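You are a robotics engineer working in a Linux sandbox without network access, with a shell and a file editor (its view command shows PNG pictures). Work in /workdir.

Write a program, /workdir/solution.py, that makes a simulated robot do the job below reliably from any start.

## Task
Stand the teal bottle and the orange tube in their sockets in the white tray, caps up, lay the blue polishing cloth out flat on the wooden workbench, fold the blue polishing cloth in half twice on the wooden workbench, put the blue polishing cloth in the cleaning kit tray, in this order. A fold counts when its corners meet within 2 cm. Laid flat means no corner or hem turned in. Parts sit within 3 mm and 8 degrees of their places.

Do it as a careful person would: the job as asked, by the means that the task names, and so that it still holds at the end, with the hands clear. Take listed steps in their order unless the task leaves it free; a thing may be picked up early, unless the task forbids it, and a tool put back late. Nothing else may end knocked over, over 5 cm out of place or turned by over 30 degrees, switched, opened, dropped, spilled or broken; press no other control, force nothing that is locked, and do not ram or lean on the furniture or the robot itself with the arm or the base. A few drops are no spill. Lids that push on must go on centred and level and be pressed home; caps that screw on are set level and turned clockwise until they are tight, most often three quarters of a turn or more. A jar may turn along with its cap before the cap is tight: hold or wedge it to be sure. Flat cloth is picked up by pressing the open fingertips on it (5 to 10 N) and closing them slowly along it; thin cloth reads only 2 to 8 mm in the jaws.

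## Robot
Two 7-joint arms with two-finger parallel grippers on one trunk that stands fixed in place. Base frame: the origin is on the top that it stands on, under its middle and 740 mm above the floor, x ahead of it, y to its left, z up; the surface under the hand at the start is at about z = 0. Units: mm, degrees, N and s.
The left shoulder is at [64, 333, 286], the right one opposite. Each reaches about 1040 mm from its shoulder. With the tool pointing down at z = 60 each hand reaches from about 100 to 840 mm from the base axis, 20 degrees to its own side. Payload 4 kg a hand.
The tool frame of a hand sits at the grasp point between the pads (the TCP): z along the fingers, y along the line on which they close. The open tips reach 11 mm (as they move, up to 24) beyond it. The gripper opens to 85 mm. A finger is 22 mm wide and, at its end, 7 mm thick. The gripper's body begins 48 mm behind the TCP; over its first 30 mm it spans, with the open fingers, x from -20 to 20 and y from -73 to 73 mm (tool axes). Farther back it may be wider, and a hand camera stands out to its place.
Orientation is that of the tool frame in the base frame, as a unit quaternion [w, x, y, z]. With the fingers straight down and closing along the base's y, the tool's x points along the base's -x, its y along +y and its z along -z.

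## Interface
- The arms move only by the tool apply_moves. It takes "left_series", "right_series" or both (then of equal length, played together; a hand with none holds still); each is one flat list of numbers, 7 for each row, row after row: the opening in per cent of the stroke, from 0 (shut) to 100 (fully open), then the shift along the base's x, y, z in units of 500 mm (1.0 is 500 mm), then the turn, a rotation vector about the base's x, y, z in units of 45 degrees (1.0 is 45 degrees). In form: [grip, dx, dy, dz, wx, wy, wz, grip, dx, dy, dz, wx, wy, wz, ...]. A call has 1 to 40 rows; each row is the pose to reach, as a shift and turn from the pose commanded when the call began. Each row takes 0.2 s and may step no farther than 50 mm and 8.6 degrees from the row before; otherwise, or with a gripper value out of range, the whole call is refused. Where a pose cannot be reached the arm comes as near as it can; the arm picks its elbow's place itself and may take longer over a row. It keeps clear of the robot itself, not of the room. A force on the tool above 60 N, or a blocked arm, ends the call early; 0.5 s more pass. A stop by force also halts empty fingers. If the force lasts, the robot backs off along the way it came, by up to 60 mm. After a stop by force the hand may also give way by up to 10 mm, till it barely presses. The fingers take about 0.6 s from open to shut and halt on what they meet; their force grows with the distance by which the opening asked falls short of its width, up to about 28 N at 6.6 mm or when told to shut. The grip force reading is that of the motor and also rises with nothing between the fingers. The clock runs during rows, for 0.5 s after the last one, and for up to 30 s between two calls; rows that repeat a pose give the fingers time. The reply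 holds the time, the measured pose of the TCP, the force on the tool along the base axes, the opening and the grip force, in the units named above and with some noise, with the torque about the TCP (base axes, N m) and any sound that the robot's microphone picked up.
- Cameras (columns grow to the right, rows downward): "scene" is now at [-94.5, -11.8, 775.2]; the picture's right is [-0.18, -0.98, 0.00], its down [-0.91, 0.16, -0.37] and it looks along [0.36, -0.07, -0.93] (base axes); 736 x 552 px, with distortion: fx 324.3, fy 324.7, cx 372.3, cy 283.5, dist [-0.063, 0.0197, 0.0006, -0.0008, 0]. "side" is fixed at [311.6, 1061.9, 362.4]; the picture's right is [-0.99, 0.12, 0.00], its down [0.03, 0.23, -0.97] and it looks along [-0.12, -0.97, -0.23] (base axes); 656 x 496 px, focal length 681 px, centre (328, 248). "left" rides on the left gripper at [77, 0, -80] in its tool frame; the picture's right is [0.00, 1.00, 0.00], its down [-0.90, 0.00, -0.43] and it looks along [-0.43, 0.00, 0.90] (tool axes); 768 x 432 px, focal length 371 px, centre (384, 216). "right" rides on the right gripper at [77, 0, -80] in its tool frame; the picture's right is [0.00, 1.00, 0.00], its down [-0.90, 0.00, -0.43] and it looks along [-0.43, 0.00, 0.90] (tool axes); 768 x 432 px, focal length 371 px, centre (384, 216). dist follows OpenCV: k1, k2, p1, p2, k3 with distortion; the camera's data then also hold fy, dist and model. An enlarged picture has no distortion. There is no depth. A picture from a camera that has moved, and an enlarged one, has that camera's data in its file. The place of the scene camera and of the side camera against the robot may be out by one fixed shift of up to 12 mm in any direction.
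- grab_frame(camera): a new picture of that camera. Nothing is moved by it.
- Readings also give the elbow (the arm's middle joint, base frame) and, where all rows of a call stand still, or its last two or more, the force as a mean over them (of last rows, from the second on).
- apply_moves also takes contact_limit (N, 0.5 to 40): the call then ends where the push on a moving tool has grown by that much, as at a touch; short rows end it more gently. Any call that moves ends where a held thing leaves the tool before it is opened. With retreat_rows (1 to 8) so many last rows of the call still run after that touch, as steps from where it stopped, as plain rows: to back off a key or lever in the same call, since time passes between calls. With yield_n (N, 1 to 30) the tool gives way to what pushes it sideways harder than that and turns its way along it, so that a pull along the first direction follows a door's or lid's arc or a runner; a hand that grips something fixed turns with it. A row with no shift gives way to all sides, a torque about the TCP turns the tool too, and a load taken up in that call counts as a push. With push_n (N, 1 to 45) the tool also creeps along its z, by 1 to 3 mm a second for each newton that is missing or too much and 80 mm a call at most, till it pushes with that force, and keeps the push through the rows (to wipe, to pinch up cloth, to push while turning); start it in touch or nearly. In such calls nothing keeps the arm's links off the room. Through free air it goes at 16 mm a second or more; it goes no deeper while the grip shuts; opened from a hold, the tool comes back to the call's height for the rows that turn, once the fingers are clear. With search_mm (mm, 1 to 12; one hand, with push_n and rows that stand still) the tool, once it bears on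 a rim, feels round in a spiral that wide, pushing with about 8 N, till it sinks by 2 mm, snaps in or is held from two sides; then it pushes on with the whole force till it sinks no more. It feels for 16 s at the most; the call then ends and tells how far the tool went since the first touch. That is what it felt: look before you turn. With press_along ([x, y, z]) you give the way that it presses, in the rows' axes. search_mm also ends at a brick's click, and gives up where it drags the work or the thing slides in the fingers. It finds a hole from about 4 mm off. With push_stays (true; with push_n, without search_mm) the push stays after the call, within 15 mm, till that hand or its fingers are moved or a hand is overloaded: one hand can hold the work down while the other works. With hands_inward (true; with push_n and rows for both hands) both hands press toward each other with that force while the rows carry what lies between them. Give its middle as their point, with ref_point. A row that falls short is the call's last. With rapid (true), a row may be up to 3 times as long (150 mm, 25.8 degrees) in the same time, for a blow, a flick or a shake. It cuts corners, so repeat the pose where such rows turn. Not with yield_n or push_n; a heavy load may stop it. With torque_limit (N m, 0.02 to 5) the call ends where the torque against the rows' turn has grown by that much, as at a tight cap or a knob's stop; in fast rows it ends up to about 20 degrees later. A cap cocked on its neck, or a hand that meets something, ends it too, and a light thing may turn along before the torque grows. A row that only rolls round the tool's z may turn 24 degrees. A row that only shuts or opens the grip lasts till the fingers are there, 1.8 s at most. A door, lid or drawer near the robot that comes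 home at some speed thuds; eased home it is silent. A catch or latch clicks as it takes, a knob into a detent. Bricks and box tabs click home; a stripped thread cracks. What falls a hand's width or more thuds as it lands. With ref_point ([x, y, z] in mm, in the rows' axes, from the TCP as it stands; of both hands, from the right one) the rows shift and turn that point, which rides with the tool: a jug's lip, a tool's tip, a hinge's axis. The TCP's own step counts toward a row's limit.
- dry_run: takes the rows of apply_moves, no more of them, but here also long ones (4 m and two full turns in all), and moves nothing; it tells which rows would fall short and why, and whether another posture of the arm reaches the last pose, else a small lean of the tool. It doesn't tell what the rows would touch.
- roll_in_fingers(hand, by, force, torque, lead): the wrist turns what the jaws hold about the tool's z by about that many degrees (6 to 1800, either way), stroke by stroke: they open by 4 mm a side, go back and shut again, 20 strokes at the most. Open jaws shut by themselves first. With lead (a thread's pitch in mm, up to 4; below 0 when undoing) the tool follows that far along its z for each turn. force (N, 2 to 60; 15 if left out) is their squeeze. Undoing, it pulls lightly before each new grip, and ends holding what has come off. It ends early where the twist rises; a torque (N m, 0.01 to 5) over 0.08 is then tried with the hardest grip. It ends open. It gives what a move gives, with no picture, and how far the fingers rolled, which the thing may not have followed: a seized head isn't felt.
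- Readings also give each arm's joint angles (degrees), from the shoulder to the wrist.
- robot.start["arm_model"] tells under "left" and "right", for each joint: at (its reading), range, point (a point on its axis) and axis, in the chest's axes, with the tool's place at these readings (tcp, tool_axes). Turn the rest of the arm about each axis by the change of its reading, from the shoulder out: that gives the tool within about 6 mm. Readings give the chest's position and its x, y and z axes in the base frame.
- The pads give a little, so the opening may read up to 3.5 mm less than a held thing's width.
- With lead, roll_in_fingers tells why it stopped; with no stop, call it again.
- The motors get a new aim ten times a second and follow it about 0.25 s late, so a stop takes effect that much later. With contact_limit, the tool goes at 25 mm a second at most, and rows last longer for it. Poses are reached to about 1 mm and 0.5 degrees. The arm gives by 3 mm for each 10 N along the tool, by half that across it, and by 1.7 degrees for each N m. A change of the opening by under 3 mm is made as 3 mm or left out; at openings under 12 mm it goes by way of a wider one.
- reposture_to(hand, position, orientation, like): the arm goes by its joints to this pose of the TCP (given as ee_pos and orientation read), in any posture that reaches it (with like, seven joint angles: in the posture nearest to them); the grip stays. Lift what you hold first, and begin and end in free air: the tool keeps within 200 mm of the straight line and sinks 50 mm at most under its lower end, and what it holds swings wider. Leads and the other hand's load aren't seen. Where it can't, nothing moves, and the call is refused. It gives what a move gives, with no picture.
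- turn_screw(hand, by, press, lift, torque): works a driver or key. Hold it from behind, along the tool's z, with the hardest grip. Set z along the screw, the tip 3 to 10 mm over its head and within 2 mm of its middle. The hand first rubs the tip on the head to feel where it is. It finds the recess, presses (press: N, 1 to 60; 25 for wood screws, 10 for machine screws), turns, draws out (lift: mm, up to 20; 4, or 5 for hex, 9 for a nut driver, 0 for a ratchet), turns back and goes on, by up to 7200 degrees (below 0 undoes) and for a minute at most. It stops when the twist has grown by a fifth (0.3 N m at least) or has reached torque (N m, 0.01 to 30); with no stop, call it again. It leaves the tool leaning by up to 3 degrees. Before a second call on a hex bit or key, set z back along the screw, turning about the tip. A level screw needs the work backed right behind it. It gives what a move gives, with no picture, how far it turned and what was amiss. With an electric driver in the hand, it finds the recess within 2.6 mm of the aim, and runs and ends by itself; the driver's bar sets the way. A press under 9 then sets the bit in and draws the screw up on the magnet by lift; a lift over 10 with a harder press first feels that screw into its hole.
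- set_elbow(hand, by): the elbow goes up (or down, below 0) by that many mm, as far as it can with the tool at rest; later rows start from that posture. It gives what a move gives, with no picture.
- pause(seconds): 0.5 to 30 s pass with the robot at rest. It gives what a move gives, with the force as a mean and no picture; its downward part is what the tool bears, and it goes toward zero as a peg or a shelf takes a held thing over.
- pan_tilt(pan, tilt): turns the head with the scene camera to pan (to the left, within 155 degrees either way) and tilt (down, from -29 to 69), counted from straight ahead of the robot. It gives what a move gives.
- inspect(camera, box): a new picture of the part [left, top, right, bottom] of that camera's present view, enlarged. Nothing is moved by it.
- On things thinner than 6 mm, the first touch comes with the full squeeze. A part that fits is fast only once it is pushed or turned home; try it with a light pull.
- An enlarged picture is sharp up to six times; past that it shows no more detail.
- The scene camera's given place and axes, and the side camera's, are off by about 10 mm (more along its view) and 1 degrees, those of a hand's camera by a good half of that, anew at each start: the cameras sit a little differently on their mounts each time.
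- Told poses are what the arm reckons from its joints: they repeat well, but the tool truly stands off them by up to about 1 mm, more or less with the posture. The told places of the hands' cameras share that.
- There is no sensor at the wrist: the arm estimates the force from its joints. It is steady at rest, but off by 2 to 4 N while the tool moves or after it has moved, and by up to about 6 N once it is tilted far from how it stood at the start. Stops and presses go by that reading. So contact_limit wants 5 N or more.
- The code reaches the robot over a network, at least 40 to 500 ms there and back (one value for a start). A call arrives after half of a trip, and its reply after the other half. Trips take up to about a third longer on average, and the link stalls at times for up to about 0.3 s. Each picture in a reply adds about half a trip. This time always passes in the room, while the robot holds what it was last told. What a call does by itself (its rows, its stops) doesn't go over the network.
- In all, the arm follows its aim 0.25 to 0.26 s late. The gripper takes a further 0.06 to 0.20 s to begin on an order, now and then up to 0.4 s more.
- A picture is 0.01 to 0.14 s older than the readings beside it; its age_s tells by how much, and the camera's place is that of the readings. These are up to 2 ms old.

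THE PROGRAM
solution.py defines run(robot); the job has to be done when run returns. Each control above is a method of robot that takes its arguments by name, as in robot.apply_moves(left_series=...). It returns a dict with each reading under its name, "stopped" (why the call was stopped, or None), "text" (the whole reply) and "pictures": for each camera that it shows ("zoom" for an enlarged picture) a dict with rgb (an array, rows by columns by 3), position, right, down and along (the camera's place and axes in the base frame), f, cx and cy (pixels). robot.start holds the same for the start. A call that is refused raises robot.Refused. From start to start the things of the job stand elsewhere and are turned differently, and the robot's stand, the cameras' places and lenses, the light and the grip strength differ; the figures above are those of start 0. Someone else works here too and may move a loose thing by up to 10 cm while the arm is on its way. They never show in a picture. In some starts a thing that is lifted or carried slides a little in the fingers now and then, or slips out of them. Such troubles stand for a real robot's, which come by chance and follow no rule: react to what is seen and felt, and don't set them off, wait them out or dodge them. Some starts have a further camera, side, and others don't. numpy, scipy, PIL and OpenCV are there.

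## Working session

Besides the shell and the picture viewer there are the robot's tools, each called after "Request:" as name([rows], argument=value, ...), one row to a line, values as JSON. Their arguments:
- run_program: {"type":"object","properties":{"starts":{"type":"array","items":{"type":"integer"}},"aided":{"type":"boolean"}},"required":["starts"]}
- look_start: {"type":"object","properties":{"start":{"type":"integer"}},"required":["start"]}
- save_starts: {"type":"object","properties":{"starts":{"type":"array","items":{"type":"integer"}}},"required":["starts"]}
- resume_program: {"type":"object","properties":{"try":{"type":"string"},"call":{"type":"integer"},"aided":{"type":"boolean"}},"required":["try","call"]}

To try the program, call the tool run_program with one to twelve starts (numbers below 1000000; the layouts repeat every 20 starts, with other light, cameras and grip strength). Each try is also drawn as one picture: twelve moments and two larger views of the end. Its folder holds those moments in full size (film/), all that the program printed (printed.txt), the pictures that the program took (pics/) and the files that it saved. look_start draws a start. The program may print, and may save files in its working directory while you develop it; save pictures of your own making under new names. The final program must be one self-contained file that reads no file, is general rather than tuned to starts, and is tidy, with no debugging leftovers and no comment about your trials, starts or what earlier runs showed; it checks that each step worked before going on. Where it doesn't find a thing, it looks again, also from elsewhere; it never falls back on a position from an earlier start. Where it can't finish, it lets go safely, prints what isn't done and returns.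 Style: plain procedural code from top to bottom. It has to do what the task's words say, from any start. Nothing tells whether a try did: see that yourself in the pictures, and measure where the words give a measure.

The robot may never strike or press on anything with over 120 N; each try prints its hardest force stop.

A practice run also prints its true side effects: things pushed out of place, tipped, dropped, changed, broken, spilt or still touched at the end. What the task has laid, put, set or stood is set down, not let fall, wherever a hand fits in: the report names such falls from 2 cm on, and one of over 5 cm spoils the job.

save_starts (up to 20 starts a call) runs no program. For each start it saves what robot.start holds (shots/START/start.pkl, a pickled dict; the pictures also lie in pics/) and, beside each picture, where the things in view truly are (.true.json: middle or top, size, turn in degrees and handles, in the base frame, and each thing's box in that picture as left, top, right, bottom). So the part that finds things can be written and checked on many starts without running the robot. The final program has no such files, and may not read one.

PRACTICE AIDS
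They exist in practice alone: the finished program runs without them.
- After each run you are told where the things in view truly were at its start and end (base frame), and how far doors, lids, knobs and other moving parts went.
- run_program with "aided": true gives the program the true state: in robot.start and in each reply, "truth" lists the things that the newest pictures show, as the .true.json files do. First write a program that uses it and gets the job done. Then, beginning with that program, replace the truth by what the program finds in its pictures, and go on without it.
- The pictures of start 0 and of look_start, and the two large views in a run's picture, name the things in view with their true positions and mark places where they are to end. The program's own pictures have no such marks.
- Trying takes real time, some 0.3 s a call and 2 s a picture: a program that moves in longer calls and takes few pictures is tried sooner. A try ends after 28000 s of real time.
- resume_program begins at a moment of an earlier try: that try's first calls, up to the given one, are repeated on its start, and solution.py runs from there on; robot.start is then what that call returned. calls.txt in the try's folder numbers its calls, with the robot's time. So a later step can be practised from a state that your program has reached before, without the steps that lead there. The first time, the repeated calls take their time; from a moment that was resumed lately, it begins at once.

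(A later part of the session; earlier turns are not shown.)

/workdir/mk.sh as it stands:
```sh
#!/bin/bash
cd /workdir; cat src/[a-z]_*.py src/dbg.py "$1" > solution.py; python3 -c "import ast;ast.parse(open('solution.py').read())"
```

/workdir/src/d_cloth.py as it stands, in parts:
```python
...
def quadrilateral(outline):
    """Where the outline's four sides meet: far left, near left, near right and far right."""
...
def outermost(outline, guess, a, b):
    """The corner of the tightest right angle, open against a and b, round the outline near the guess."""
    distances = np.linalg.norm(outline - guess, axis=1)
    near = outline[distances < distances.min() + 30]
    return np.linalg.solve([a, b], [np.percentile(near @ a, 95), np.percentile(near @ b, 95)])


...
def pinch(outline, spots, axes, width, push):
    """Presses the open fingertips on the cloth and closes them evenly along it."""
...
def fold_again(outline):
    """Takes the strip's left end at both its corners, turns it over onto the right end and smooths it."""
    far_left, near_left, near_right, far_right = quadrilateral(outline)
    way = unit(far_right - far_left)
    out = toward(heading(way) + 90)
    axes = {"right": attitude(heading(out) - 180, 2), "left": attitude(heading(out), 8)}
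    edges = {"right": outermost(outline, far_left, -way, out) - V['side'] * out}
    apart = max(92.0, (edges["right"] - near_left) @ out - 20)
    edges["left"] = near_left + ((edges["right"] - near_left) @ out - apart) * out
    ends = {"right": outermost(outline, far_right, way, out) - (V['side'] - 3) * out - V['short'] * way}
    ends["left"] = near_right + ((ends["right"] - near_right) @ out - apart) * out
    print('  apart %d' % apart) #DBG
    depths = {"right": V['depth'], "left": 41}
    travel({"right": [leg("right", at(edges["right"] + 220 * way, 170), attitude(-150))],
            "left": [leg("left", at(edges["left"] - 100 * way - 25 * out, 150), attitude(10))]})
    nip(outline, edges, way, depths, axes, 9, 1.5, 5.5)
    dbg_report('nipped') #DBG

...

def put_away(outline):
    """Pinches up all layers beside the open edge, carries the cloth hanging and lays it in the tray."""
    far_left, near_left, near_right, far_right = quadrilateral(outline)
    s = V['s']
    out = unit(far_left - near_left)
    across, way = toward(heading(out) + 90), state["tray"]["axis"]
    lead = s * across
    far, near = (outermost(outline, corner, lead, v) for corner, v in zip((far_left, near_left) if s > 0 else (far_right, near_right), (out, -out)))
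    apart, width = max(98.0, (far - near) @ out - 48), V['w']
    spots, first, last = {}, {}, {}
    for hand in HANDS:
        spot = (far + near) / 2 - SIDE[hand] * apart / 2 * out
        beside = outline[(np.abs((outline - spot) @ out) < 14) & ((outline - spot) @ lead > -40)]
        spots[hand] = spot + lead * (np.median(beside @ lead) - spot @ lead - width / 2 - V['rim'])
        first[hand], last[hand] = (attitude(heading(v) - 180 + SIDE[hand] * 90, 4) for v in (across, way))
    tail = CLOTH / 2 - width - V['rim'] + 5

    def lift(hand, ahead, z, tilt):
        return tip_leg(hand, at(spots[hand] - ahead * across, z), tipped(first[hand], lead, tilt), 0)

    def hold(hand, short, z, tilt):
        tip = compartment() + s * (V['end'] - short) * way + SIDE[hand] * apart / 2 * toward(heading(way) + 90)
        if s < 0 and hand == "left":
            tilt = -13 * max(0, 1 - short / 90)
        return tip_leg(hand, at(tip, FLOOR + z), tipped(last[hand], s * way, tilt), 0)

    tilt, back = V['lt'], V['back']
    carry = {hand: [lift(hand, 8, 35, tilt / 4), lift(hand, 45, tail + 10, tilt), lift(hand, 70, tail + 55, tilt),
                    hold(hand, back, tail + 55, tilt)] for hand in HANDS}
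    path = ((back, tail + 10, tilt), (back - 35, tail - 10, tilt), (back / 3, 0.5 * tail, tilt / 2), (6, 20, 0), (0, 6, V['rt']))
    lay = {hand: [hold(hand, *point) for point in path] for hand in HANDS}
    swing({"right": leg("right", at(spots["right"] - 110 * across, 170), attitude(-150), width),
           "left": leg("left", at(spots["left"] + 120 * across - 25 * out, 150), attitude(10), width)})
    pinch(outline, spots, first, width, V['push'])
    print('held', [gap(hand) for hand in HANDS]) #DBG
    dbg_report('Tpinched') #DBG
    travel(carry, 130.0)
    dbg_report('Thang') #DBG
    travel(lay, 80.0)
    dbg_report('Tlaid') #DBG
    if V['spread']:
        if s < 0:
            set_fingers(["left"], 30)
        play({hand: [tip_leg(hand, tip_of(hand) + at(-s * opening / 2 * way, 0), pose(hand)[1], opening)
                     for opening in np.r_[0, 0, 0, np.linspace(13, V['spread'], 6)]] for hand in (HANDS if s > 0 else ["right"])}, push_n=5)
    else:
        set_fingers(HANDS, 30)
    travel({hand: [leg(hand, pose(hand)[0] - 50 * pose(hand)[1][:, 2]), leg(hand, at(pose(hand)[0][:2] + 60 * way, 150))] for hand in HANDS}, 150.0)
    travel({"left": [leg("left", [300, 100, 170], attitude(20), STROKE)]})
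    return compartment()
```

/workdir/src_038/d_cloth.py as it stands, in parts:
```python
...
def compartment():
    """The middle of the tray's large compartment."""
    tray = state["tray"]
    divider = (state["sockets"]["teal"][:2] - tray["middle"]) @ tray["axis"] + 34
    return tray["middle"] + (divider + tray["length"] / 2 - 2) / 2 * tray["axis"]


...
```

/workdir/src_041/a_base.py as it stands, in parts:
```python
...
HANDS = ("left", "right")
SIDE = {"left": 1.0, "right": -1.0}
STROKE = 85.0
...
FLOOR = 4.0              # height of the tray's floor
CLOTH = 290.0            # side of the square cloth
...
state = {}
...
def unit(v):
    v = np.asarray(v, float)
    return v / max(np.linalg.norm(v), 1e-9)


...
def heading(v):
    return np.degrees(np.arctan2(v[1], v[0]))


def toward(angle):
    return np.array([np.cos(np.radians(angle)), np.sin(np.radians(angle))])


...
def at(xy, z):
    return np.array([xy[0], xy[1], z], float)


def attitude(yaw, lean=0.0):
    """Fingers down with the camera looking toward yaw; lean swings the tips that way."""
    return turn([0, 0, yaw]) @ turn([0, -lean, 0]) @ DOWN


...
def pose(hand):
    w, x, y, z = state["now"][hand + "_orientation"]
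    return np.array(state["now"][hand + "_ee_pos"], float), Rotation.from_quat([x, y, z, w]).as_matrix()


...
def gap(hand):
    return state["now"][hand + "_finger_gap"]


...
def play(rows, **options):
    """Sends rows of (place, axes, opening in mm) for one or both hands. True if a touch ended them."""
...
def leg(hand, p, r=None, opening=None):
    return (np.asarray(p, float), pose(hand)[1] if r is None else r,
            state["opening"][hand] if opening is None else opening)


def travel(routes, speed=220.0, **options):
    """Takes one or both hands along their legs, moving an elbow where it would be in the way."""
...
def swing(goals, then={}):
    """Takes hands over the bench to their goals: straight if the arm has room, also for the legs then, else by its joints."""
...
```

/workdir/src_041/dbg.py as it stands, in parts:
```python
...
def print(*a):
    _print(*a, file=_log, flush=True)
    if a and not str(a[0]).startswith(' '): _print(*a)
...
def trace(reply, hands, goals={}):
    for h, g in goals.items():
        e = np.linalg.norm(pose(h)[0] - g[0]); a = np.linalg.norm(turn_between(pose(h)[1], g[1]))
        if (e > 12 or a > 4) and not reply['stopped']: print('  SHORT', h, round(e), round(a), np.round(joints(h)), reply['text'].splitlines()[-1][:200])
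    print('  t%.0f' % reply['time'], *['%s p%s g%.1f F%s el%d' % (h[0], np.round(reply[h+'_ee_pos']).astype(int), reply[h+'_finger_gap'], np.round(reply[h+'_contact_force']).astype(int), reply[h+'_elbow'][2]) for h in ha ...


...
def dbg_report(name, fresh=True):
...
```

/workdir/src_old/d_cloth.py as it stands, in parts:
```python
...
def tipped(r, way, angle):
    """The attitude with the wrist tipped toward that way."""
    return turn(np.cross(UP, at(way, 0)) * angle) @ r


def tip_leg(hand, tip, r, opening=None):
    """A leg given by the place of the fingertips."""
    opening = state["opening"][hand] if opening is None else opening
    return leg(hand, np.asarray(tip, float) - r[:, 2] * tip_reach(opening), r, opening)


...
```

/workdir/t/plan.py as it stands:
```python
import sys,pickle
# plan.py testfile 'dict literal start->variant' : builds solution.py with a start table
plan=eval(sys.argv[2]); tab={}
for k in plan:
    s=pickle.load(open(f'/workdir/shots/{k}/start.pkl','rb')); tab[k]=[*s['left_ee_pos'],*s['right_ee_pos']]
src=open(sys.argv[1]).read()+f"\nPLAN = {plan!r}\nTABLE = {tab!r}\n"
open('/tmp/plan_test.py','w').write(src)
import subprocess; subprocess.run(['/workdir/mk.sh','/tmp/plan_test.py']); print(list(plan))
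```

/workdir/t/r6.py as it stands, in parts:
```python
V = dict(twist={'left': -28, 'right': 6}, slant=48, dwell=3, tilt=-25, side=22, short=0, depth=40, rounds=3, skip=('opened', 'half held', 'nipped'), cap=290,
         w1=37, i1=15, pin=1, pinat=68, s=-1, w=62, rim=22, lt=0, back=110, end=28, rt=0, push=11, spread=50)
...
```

View /workdir/v/a.png

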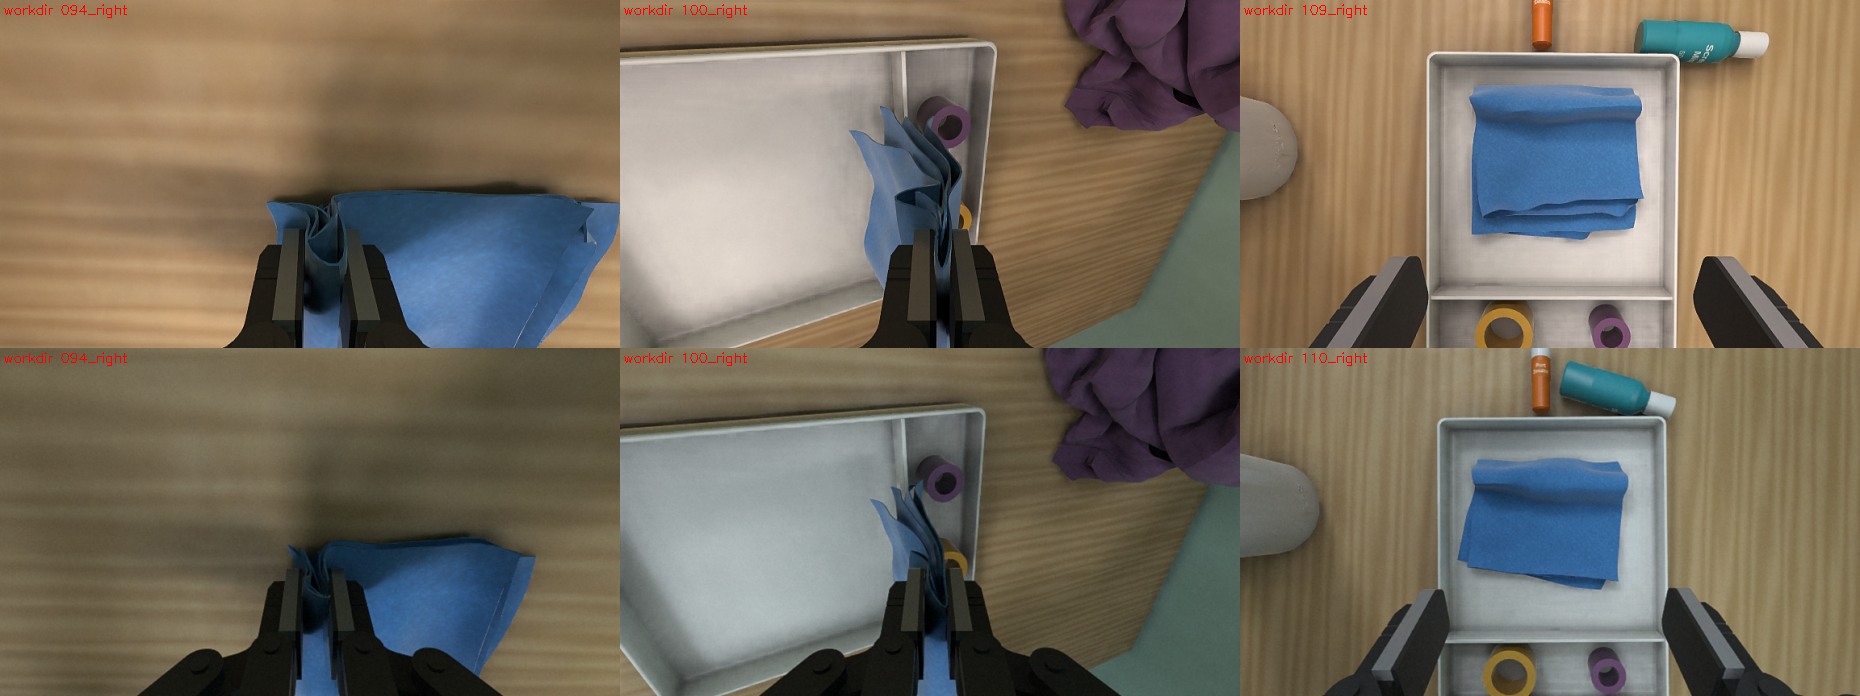

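```bash
cd /workdir; cp -r src src_042; python3 - <<'E'
s=open('src/d_cloth.py').read()
i=s.index('def put_away')
s=s[:i]+'''def put_away(outline):
    """Pinches up all layers along the last crease, carries the cloth hanging and lays it out in the tray."""
    far_left, near_left, _, _ = quadrilateral(outline)
    out = unit(far_left - near_left)
    lead, way = toward(heading(out) + 90), state["tray"]["axis"]
    far, near = outermost(outline, far_left, lead, out), outermost(outline, near_left, lead, -out)
    apart, width = max(98.0, (far - near) @ out - 48), V['w']
    spots, first, last, ends = {}, {}, {}, {}
    for hand in HANDS:
        spot = (far + near) / 2 - SIDE[hand] * apart / 2 * out
        beside = outline[(np.abs((outline - spot) @ out) < 14) & ((outline - spot) @ lead > -40)]
        spots[hand] = spot + lead * (np.median(beside @ lead) - spot @ lead - width / 2 - V['rim'])
        first[hand], last[hand] = (attitude(heading(v) - 180 + SIDE[hand] * 90, 4) for v in (lead, way))
        ends[hand] = compartment() + V['end'] * way + SIDE[hand] * apart / 2 * toward(heading(way) + 90)
    tail = CLOTH / 2 - width - V['rim'] + 5

    def lift(hand, back, z, tilt):
        return tip_leg(hand, at(spots[hand] - back * lead, z), tipped(first[hand], lead, tilt), 0)

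    def hold(hand, short, z, tilt, opening=0):
        return tip_leg(hand, at(ends[hand] - short * way, FLOOR + z), tipped(last[hand], way, tilt), opening)

    tilt, back = V['lt'], V['back']
    carry = {hand: [lift(hand, 8, 35, tilt / 4), lift(hand, 45, 110, tilt), lift(hand, 70, 165, tilt),
                    hold(hand, back, 165, tilt)] for hand in HANDS}
    path = ((back, tail + 25, tilt), (back - 40, tail - 4, tilt), (back / 3, 0.55 * tail, tilt / 2), (8, 20, 0), (0, 7, 1))
    lay = {hand: [hold(hand, *point) for point in path] for hand in HANDS}
    swing({"right": leg("right", at(spots["right"] - 110 * lead, 170), attitude(-150), width),
           "left": leg("left", at(spots["left"] + 120 * lead - 25 * out, 150), attitude(10), width)})
    pinch(outline, spots, first, width, V['push'])
    print('held', [gap(hand) for hand in HANDS]) #DBG
    dbg_report('Tpinched') #DBG
    travel(carry, 130.0)
    dbg_report('Thang') #DBG
    travel(lay, 80.0)
    dbg_report('Tlaid') #DBG
    play({hand: [hold(hand, opening / 2, 7, 1, opening) for opening in np.r_[0, 0, 0, np.linspace(13, V['spread'], 8)]]
          for hand in HANDS}, push_n=V['push2'])
    travel({hand: [hold(hand, V['spread'] / 2, 40, 1, V['spread'])] for hand in HANDS})
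    dbg_report('Tspread') #DBG
    travel({hand: [hold(hand, V['in2'] + 22, z, 1, 44) for z in (40, 36, 8)] for hand in HANDS}, 120.0)
    play({hand: [hold(hand, V['in2'] + opening / 2, 8, 1, opening) for opening in np.r_[44, 44, 44, np.linspace(44, 85, 6)]]
          for hand in HANDS}, push_n=V['push2'])
    travel({hand: [leg(hand, at(pose(hand)[0], 150))] for hand in HANDS}, 150.0)
    travel({"left": [leg("left", [300, 100, 170], attitude(20), STROKE)]})
    return compartment()

'''
s=s.replace("(V['side'] - 3) * out","(V['side'] - V['outw']) * out")
open('src/d_cloth.py','w').write(s)
s=open('t/r6.py').read()
import re
s=re.sub(r"V = dict\(.*?\)\nB =", """V = dict(twist={'left': -28, 'right': 6}, slant=48, dwell=3, tilt=-25, side=22, short=-3, outw=0, depth=40, rounds=3, skip=('opened', 'half held', 'nipped', 'laid', 'pinned', 'released'), cap=290,
         w1=37, i1=15, pin=1, pinat=68, w=78, rim=15, lt=15, back=130, end=58, push=11, spread=85, push2=7, in2=3)
B =""", s, flags=re.S)
open('t/r7.py','w').write(s)
E
python3 t/plan.py t/r7.py "{41:dict(),42:dict(),45:dict(),46:dict(),57:dict(),48:dict(w=44,rim=14,spread=70),49:dict(w=44,rim=14,spread=70),50:dict(w=44,rim=14,spread=70),51:dict(w=44,rim=14,spread=70),52:dict(w=70,rim=4,spread=44,in2=8,end=66),56:dict(w=70,rim=4,spread=44,in2=8,end=66),58:dict(w=70,rim=4,spread=44,in2=8,end=66)}"; cd /tmp; for k in 41 57 48 52; do python3 /workdir/t/fake7.py $k 2>&1 | tail -2; done
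```

```text
[41, 42, 45, 46, 57, 48, 49, 50, 51, 52, 56, 58]
in tray x 0 0 0 0 y 0 0 0 0 z 13 13 13 13 = 0 / 0 t164
END 165 (2.0, 'left', 85) rep 5 elbows 11 troubles 0
TROUBLE an arm has no way to its next pose
END 144 (1.2, 'right', 99) rep 5 elbows 11 troubles 0
in tray x 0 0 0 0 y 0 0 0 0 z 13 13 13 13 = 0 / 0 t166
END 166 (2.0, 'left', 85) rep 5 elbows 12 troubles 0
in tray x 0 0 0 0 y 0 0 0 0 z 13 13 13 13 = 0 / 0 t164
END 164 (2.0, 'left', 85) rep 5 elbows 11 troubles 0
```

```bash
cd /workdir; sed -i 's/lt=15, back=130/lt=20, back=120/' t/r7.py; S="w=44,rim=14,spread=70,back=130,lt=15"; D="w=70,rim=4,spread=44,in2=8,end=66,back=135"; python3 t/plan.py t/r7.py "{41:dict(),42:dict(),45:dict(),46:dict(),57:dict(),48:dict($S),49:dict($S),50:dict($S),51:dict($S),52:dict($D),56:dict($D),58:dict($D)}"; cd /tmp; for k in 41 57 48 52; do python3 /workdir/t/fake7.py $k 2>&1 | tail -2; done
```

```text
[41, 42, 45, 46, 57, 48, 49, 50, 51, 52, 56, 58]
in tray x 0 0 0 0 y 0 0 0 0 z 13 13 13 13 = 0 / 0 t167
END 168 (0.9, 'right', 146) rep 5 elbows 12 troubles 0
  File "<string>", line 1297, in trace
IndexError: list index out of range
in tray x 0 0 0 0 y 0 0 0 0 z 13 13 13 13 = 0 / 0 t166
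END 166 (2.0, 'left', 85) rep 5 elbows 12 troubles 0
in tray x 0 0 0 0 y 0 0 0 0 z 13 13 13 13 = 0 / 0 t170
END 170 (1.6, 'right', 145) rep 5 elbows 13 troubles 0
```

```bash
cd /workdir; sed -i "s/reply\['text'\].splitlines()\[-1\]\[:200\]/reply['text'][-200:]/" src/dbg.py; S="w=44,rim=14,spread=70,back=130,lt=15"; D="w=70,rim=4,spread=44,in2=8,end=66,back=135"; P="{41:dict(),42:dict(),45:dict(),46:dict(),57:dict(),48:dict($S),49:dict($S),50:dict($S),51:dict($S),52:dict($D),56:dict($D),58:dict($D)}"; python3 t/plan.py t/r7.py "$P"; cd /tmp; python3 /workdir/t/fake7.py 57 v 2>&1 | tail -28; python3 /workdir/t/fake7.py 41 v 2>&1 | tail -28
```

```text
[41, 42, 45, 46, 57, 48, 49, 50, 51, 52, 56, 58]
     binds right [-16.  50. -79. 101.  53.  95. -76.] [[365.0, -429.0, 558.0], [440.0, -134.0, 479.0]]
  elbow right -50 3 13
  t144 l p[ 326 -216  189] g2.3 F[0 0 0] el468 r p[ 427 -216  189] g2.3 F[0 0 0] el533 
     binds right [-35.  51. -89. 113.  55.  95. -74.] [[319.0, -523.0, 556.0], [406.0, -230.0, 480.0]]
  elbow right -50 3 10
  t148 l p[ 300 -288  190] g2.3 F[0 0 0] el457 r p[ 401 -288  190] g2.3 F[0 0 0] el535 
  t150 l p[ 239 -456  191] g2.3 F[0 0 0] el408 r p[ 341 -456  191] g2.3 F[0 0 0] el538 
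  TRUTH [[296, 162, 13], [296, 162, 13], [296, 162, 13], [296, 162, 13]] open 0 top 0
Thang x 0 0 0 0 y 0 0 0 0 z 13 13 13 13 = 0 / 0 t150
  t154 l p[ 239 -344   35] g2.3 F[0 0 0] el353 r p[ 341 -344   35] g2.3 F[0 0 0] el407 
  TRUTH [[296, 162, 13], [296, 162, 13], [296, 162, 13], [296, 162, 13]] open 0 top 0
Tlaid x 0 0 0 0 y 0 0 0 0 z 13 13 13 13 = 0 / 0 t154
  t157 l p[ 240 -386   22] g85.0 F[0 0 0] el321 r p[ 340 -386   22] g85.0 F[0 0 0] el392 
  t158 l p[ 240 -386   55] g85.0 F[0 0 0] el336 r p[ 340 -386   55] g85.0 F[0 0 0] el418 
  TRUTH [[296, 162, 13], [296, 162, 13], [296, 162, 13], [296, 162, 13]] open 0 top 0
Tspread x 0 0 0 0 y 0 0 0 0 z 13 13 13 13 = 0 / 0 t158
  t160 l p[ 239 -369   34] g44.0 F[0 0 0] el340 r p[ 341 -369   34] g44.0 F[0 0 0] el405 
  t162 l p[ 240 -389   23] g85.0 F[0 0 0] el317 r p[ 340 -389   23] g85.0 F[0 0 0] el394 
     binds left [ 77.  85. -74.   3.  78.  92. 100.] [[165.0, -75.0, 328.0], [219.0, -384.0, 357.0]]
  elbow left -50 3 5
  SHORT left 14 0 [  77.   87. -159.   16.  162.  106.   99.] 
  t166 l p[ 238 -376   97] g85.0 F[0 0 0] el307 r p[ 340 -389   99] g85.0 F[0 0 0] el452 
     binds left [  70.  102. -159.   59.  160.  131.   91.] [[218.0, -50.0, 197.0], [206.0, -281.0, 410.0]]
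  elbow left 50 1 2
  SHORT left 92 1 [ 55.  78. -91.  54.  86.  98.  71.] 
  t169 l p[ 225 -299  123] g85.0 F[0 0 0] el381 r p[ 340 -389  125] g85.0 F[0 0 0] el469 
TROUBLE an arm fell short of its pose
END 169 (-0.2, 'left', 164) rep 0 elbows 0 troubles 0
  elbow right -50 3 13
  t141 l p[ 350 -156  188] g2.3 F[0 0 0] el473 r p[ 452 -156  188] g2.3 F[0 0 0] el528 
     binds right [-19.  51. -79. 100.  54.  95. -73.] [[362.0, -442.0, 557.0], [449.0, -150.0, 480.0]]
  elbow right -50 3 10
  t145 l p[ 332 -231  189] g2.3 F[0 0 0] el465 r p[ 433 -231  189] g2.3 F[0 0 0] el533 
  t146 l p[ 314 -306  190] g2.3 F[0 0 0] el451 r p[ 415 -306  190] g2.3 F[0 0 0] el548 
  t148 l p[ 289 -406  191] g2.3 F[0 0 0] el424 r p[ 391 -406  191] g2.3 F[0 0 0] el550 
  TRUTH [[296, 162, 13], [296, 162, 13], [296, 162, 13], [296, 162, 13]] open 0 top 0
Thang x 0 0 0 0 y 0 0 0 0 z 13 13 13 13 = 0 / 0 t147
  t152 l p[ 289 -294   35] g2.3 F[0 0 0] el367 r p[ 391 -294   35] g2.3 F[0 0 0] el425 
  TRUTH [[296, 162, 13], [296, 162, 13], [296, 162, 13], [296, 162, 13]] open 0 top 0
Tlaid x 0 0 0 0 y 0 0 0 0 z 13 13 13 13 = 0 / 0 t151
  t155 l p[ 290 -336   22] g85.0 F[0 0 0] el344 r p[ 390 -336   22] g85.0 F[0 0 0] el414 
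  t156 l p[ 290 -336   55] g85.0 F[0 0 0] el361 r p[ 390 -336   55] g85.0 F[0 0 0] el438 
  TRUTH [[296, 162, 13], [296, 162, 13], [296, 162, 13], [296, 162, 13]] open 0 top 0
Tspread x 0 0 0 0 y 0 0 0 0 z 13 13 13 13 = 0 / 0 t155
  t157 l p[ 289 -319   34] g44.0 F[0 0 0] el358 r p[ 391 -319   34] g44.0 F[0 0 0] el425 
  t160 l p[ 290 -339   23] g85.0 F[0 0 0] el343 r p[ 390 -339   23] g85.0 F[0 0 0] el416 
  t162 l p[ 290 -339  150] g85.0 F[0 0 0] el405 r p[ 390 -339  150] g85.0 F[0 0 0] el497 
  t165 l p[300 100 170] g85.0 F[0 0 0] el513 
== put_away 39
  t168 r p[ 340 -385  195] g85.0 F[0 0 0] el303 
  TRUTH [[296, 162, 13], [296, 162, 13], [296, 162, 13], [296, 162, 13]] open 0 top 0
reach 73
shape [140. 140. 140. 140.] 0 wall 738
True
in tray x 0 0 0 0 y 0 0 0 0 z 13 13 13 13 = 0 / 0 t167
END 168 (0.9, 'right', 146) rep 0 elbows 0 troubles 0
```

```bash
cd /workdir; python3 - <<'E'
s=open('src/d_cloth.py').read()
s=s.replace("travel({hand: [leg(hand, at(pose(hand)[0], 150))] for hand in HANDS}, 150.0)","travel({hand: [hold(hand, 42, 40, 3, STROKE), hold(hand, 20, 130, 10, STROKE)] for hand in HANDS}, 150.0)")
s=s.replace("lift(hand, 70, 165, tilt)","lift(hand, 70, 145, tilt)").replace("hold(hand, back, 165, tilt)","hold(hand, back, 145, tilt)")
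open('src/d_cloth.py','w').write(s)
E
S="w=44,rim=14,spread=70,back=130,lt=15"; D="w=70,rim=4,spread=44,in2=8,end=66,back=135"; P="{41:dict(),42:dict(),45:dict(),46:dict(),57:dict(end=64),48:dict($S),49:dict($S),50:dict($S),51:dict($S),52:dict($D),56:dict($D),58:dict($D)}"; python3 t/plan.py t/r7.py "$P"; cd /tmp; for k in 41 57 48 52; do python3 /workdir/t/fake7.py $k 2>&1 | tail -2; done
```

```text
[41, 42, 45, 46, 57, 48, 49, 50, 51, 52, 56, 58]
in tray x 0 0 0 0 y 0 0 0 0 z 13 13 13 13 = 0 / 0 t163
END 164 (2.0, 'left', 85) rep 5 elbows 11 troubles 0
in tray x 0 0 0 0 y 0 0 0 0 z 13 13 13 13 = 0 / 0 t166
END 166 (1.2, 'right', 99) rep 5 elbows 12 troubles 0
in tray x 0 0 0 0 y 0 0 0 0 z 13 13 13 13 = 0 / 0 t163
END 163 (2.0, 'left', 85) rep 5 elbows 11 troubles 0
in tray x 0 0 0 0 y 0 0 0 0 z 13 13 13 13 = 0 / 0 t164
END 164 (1.7, 'right', 142) rep 5 elbows 11 troubles 0
```

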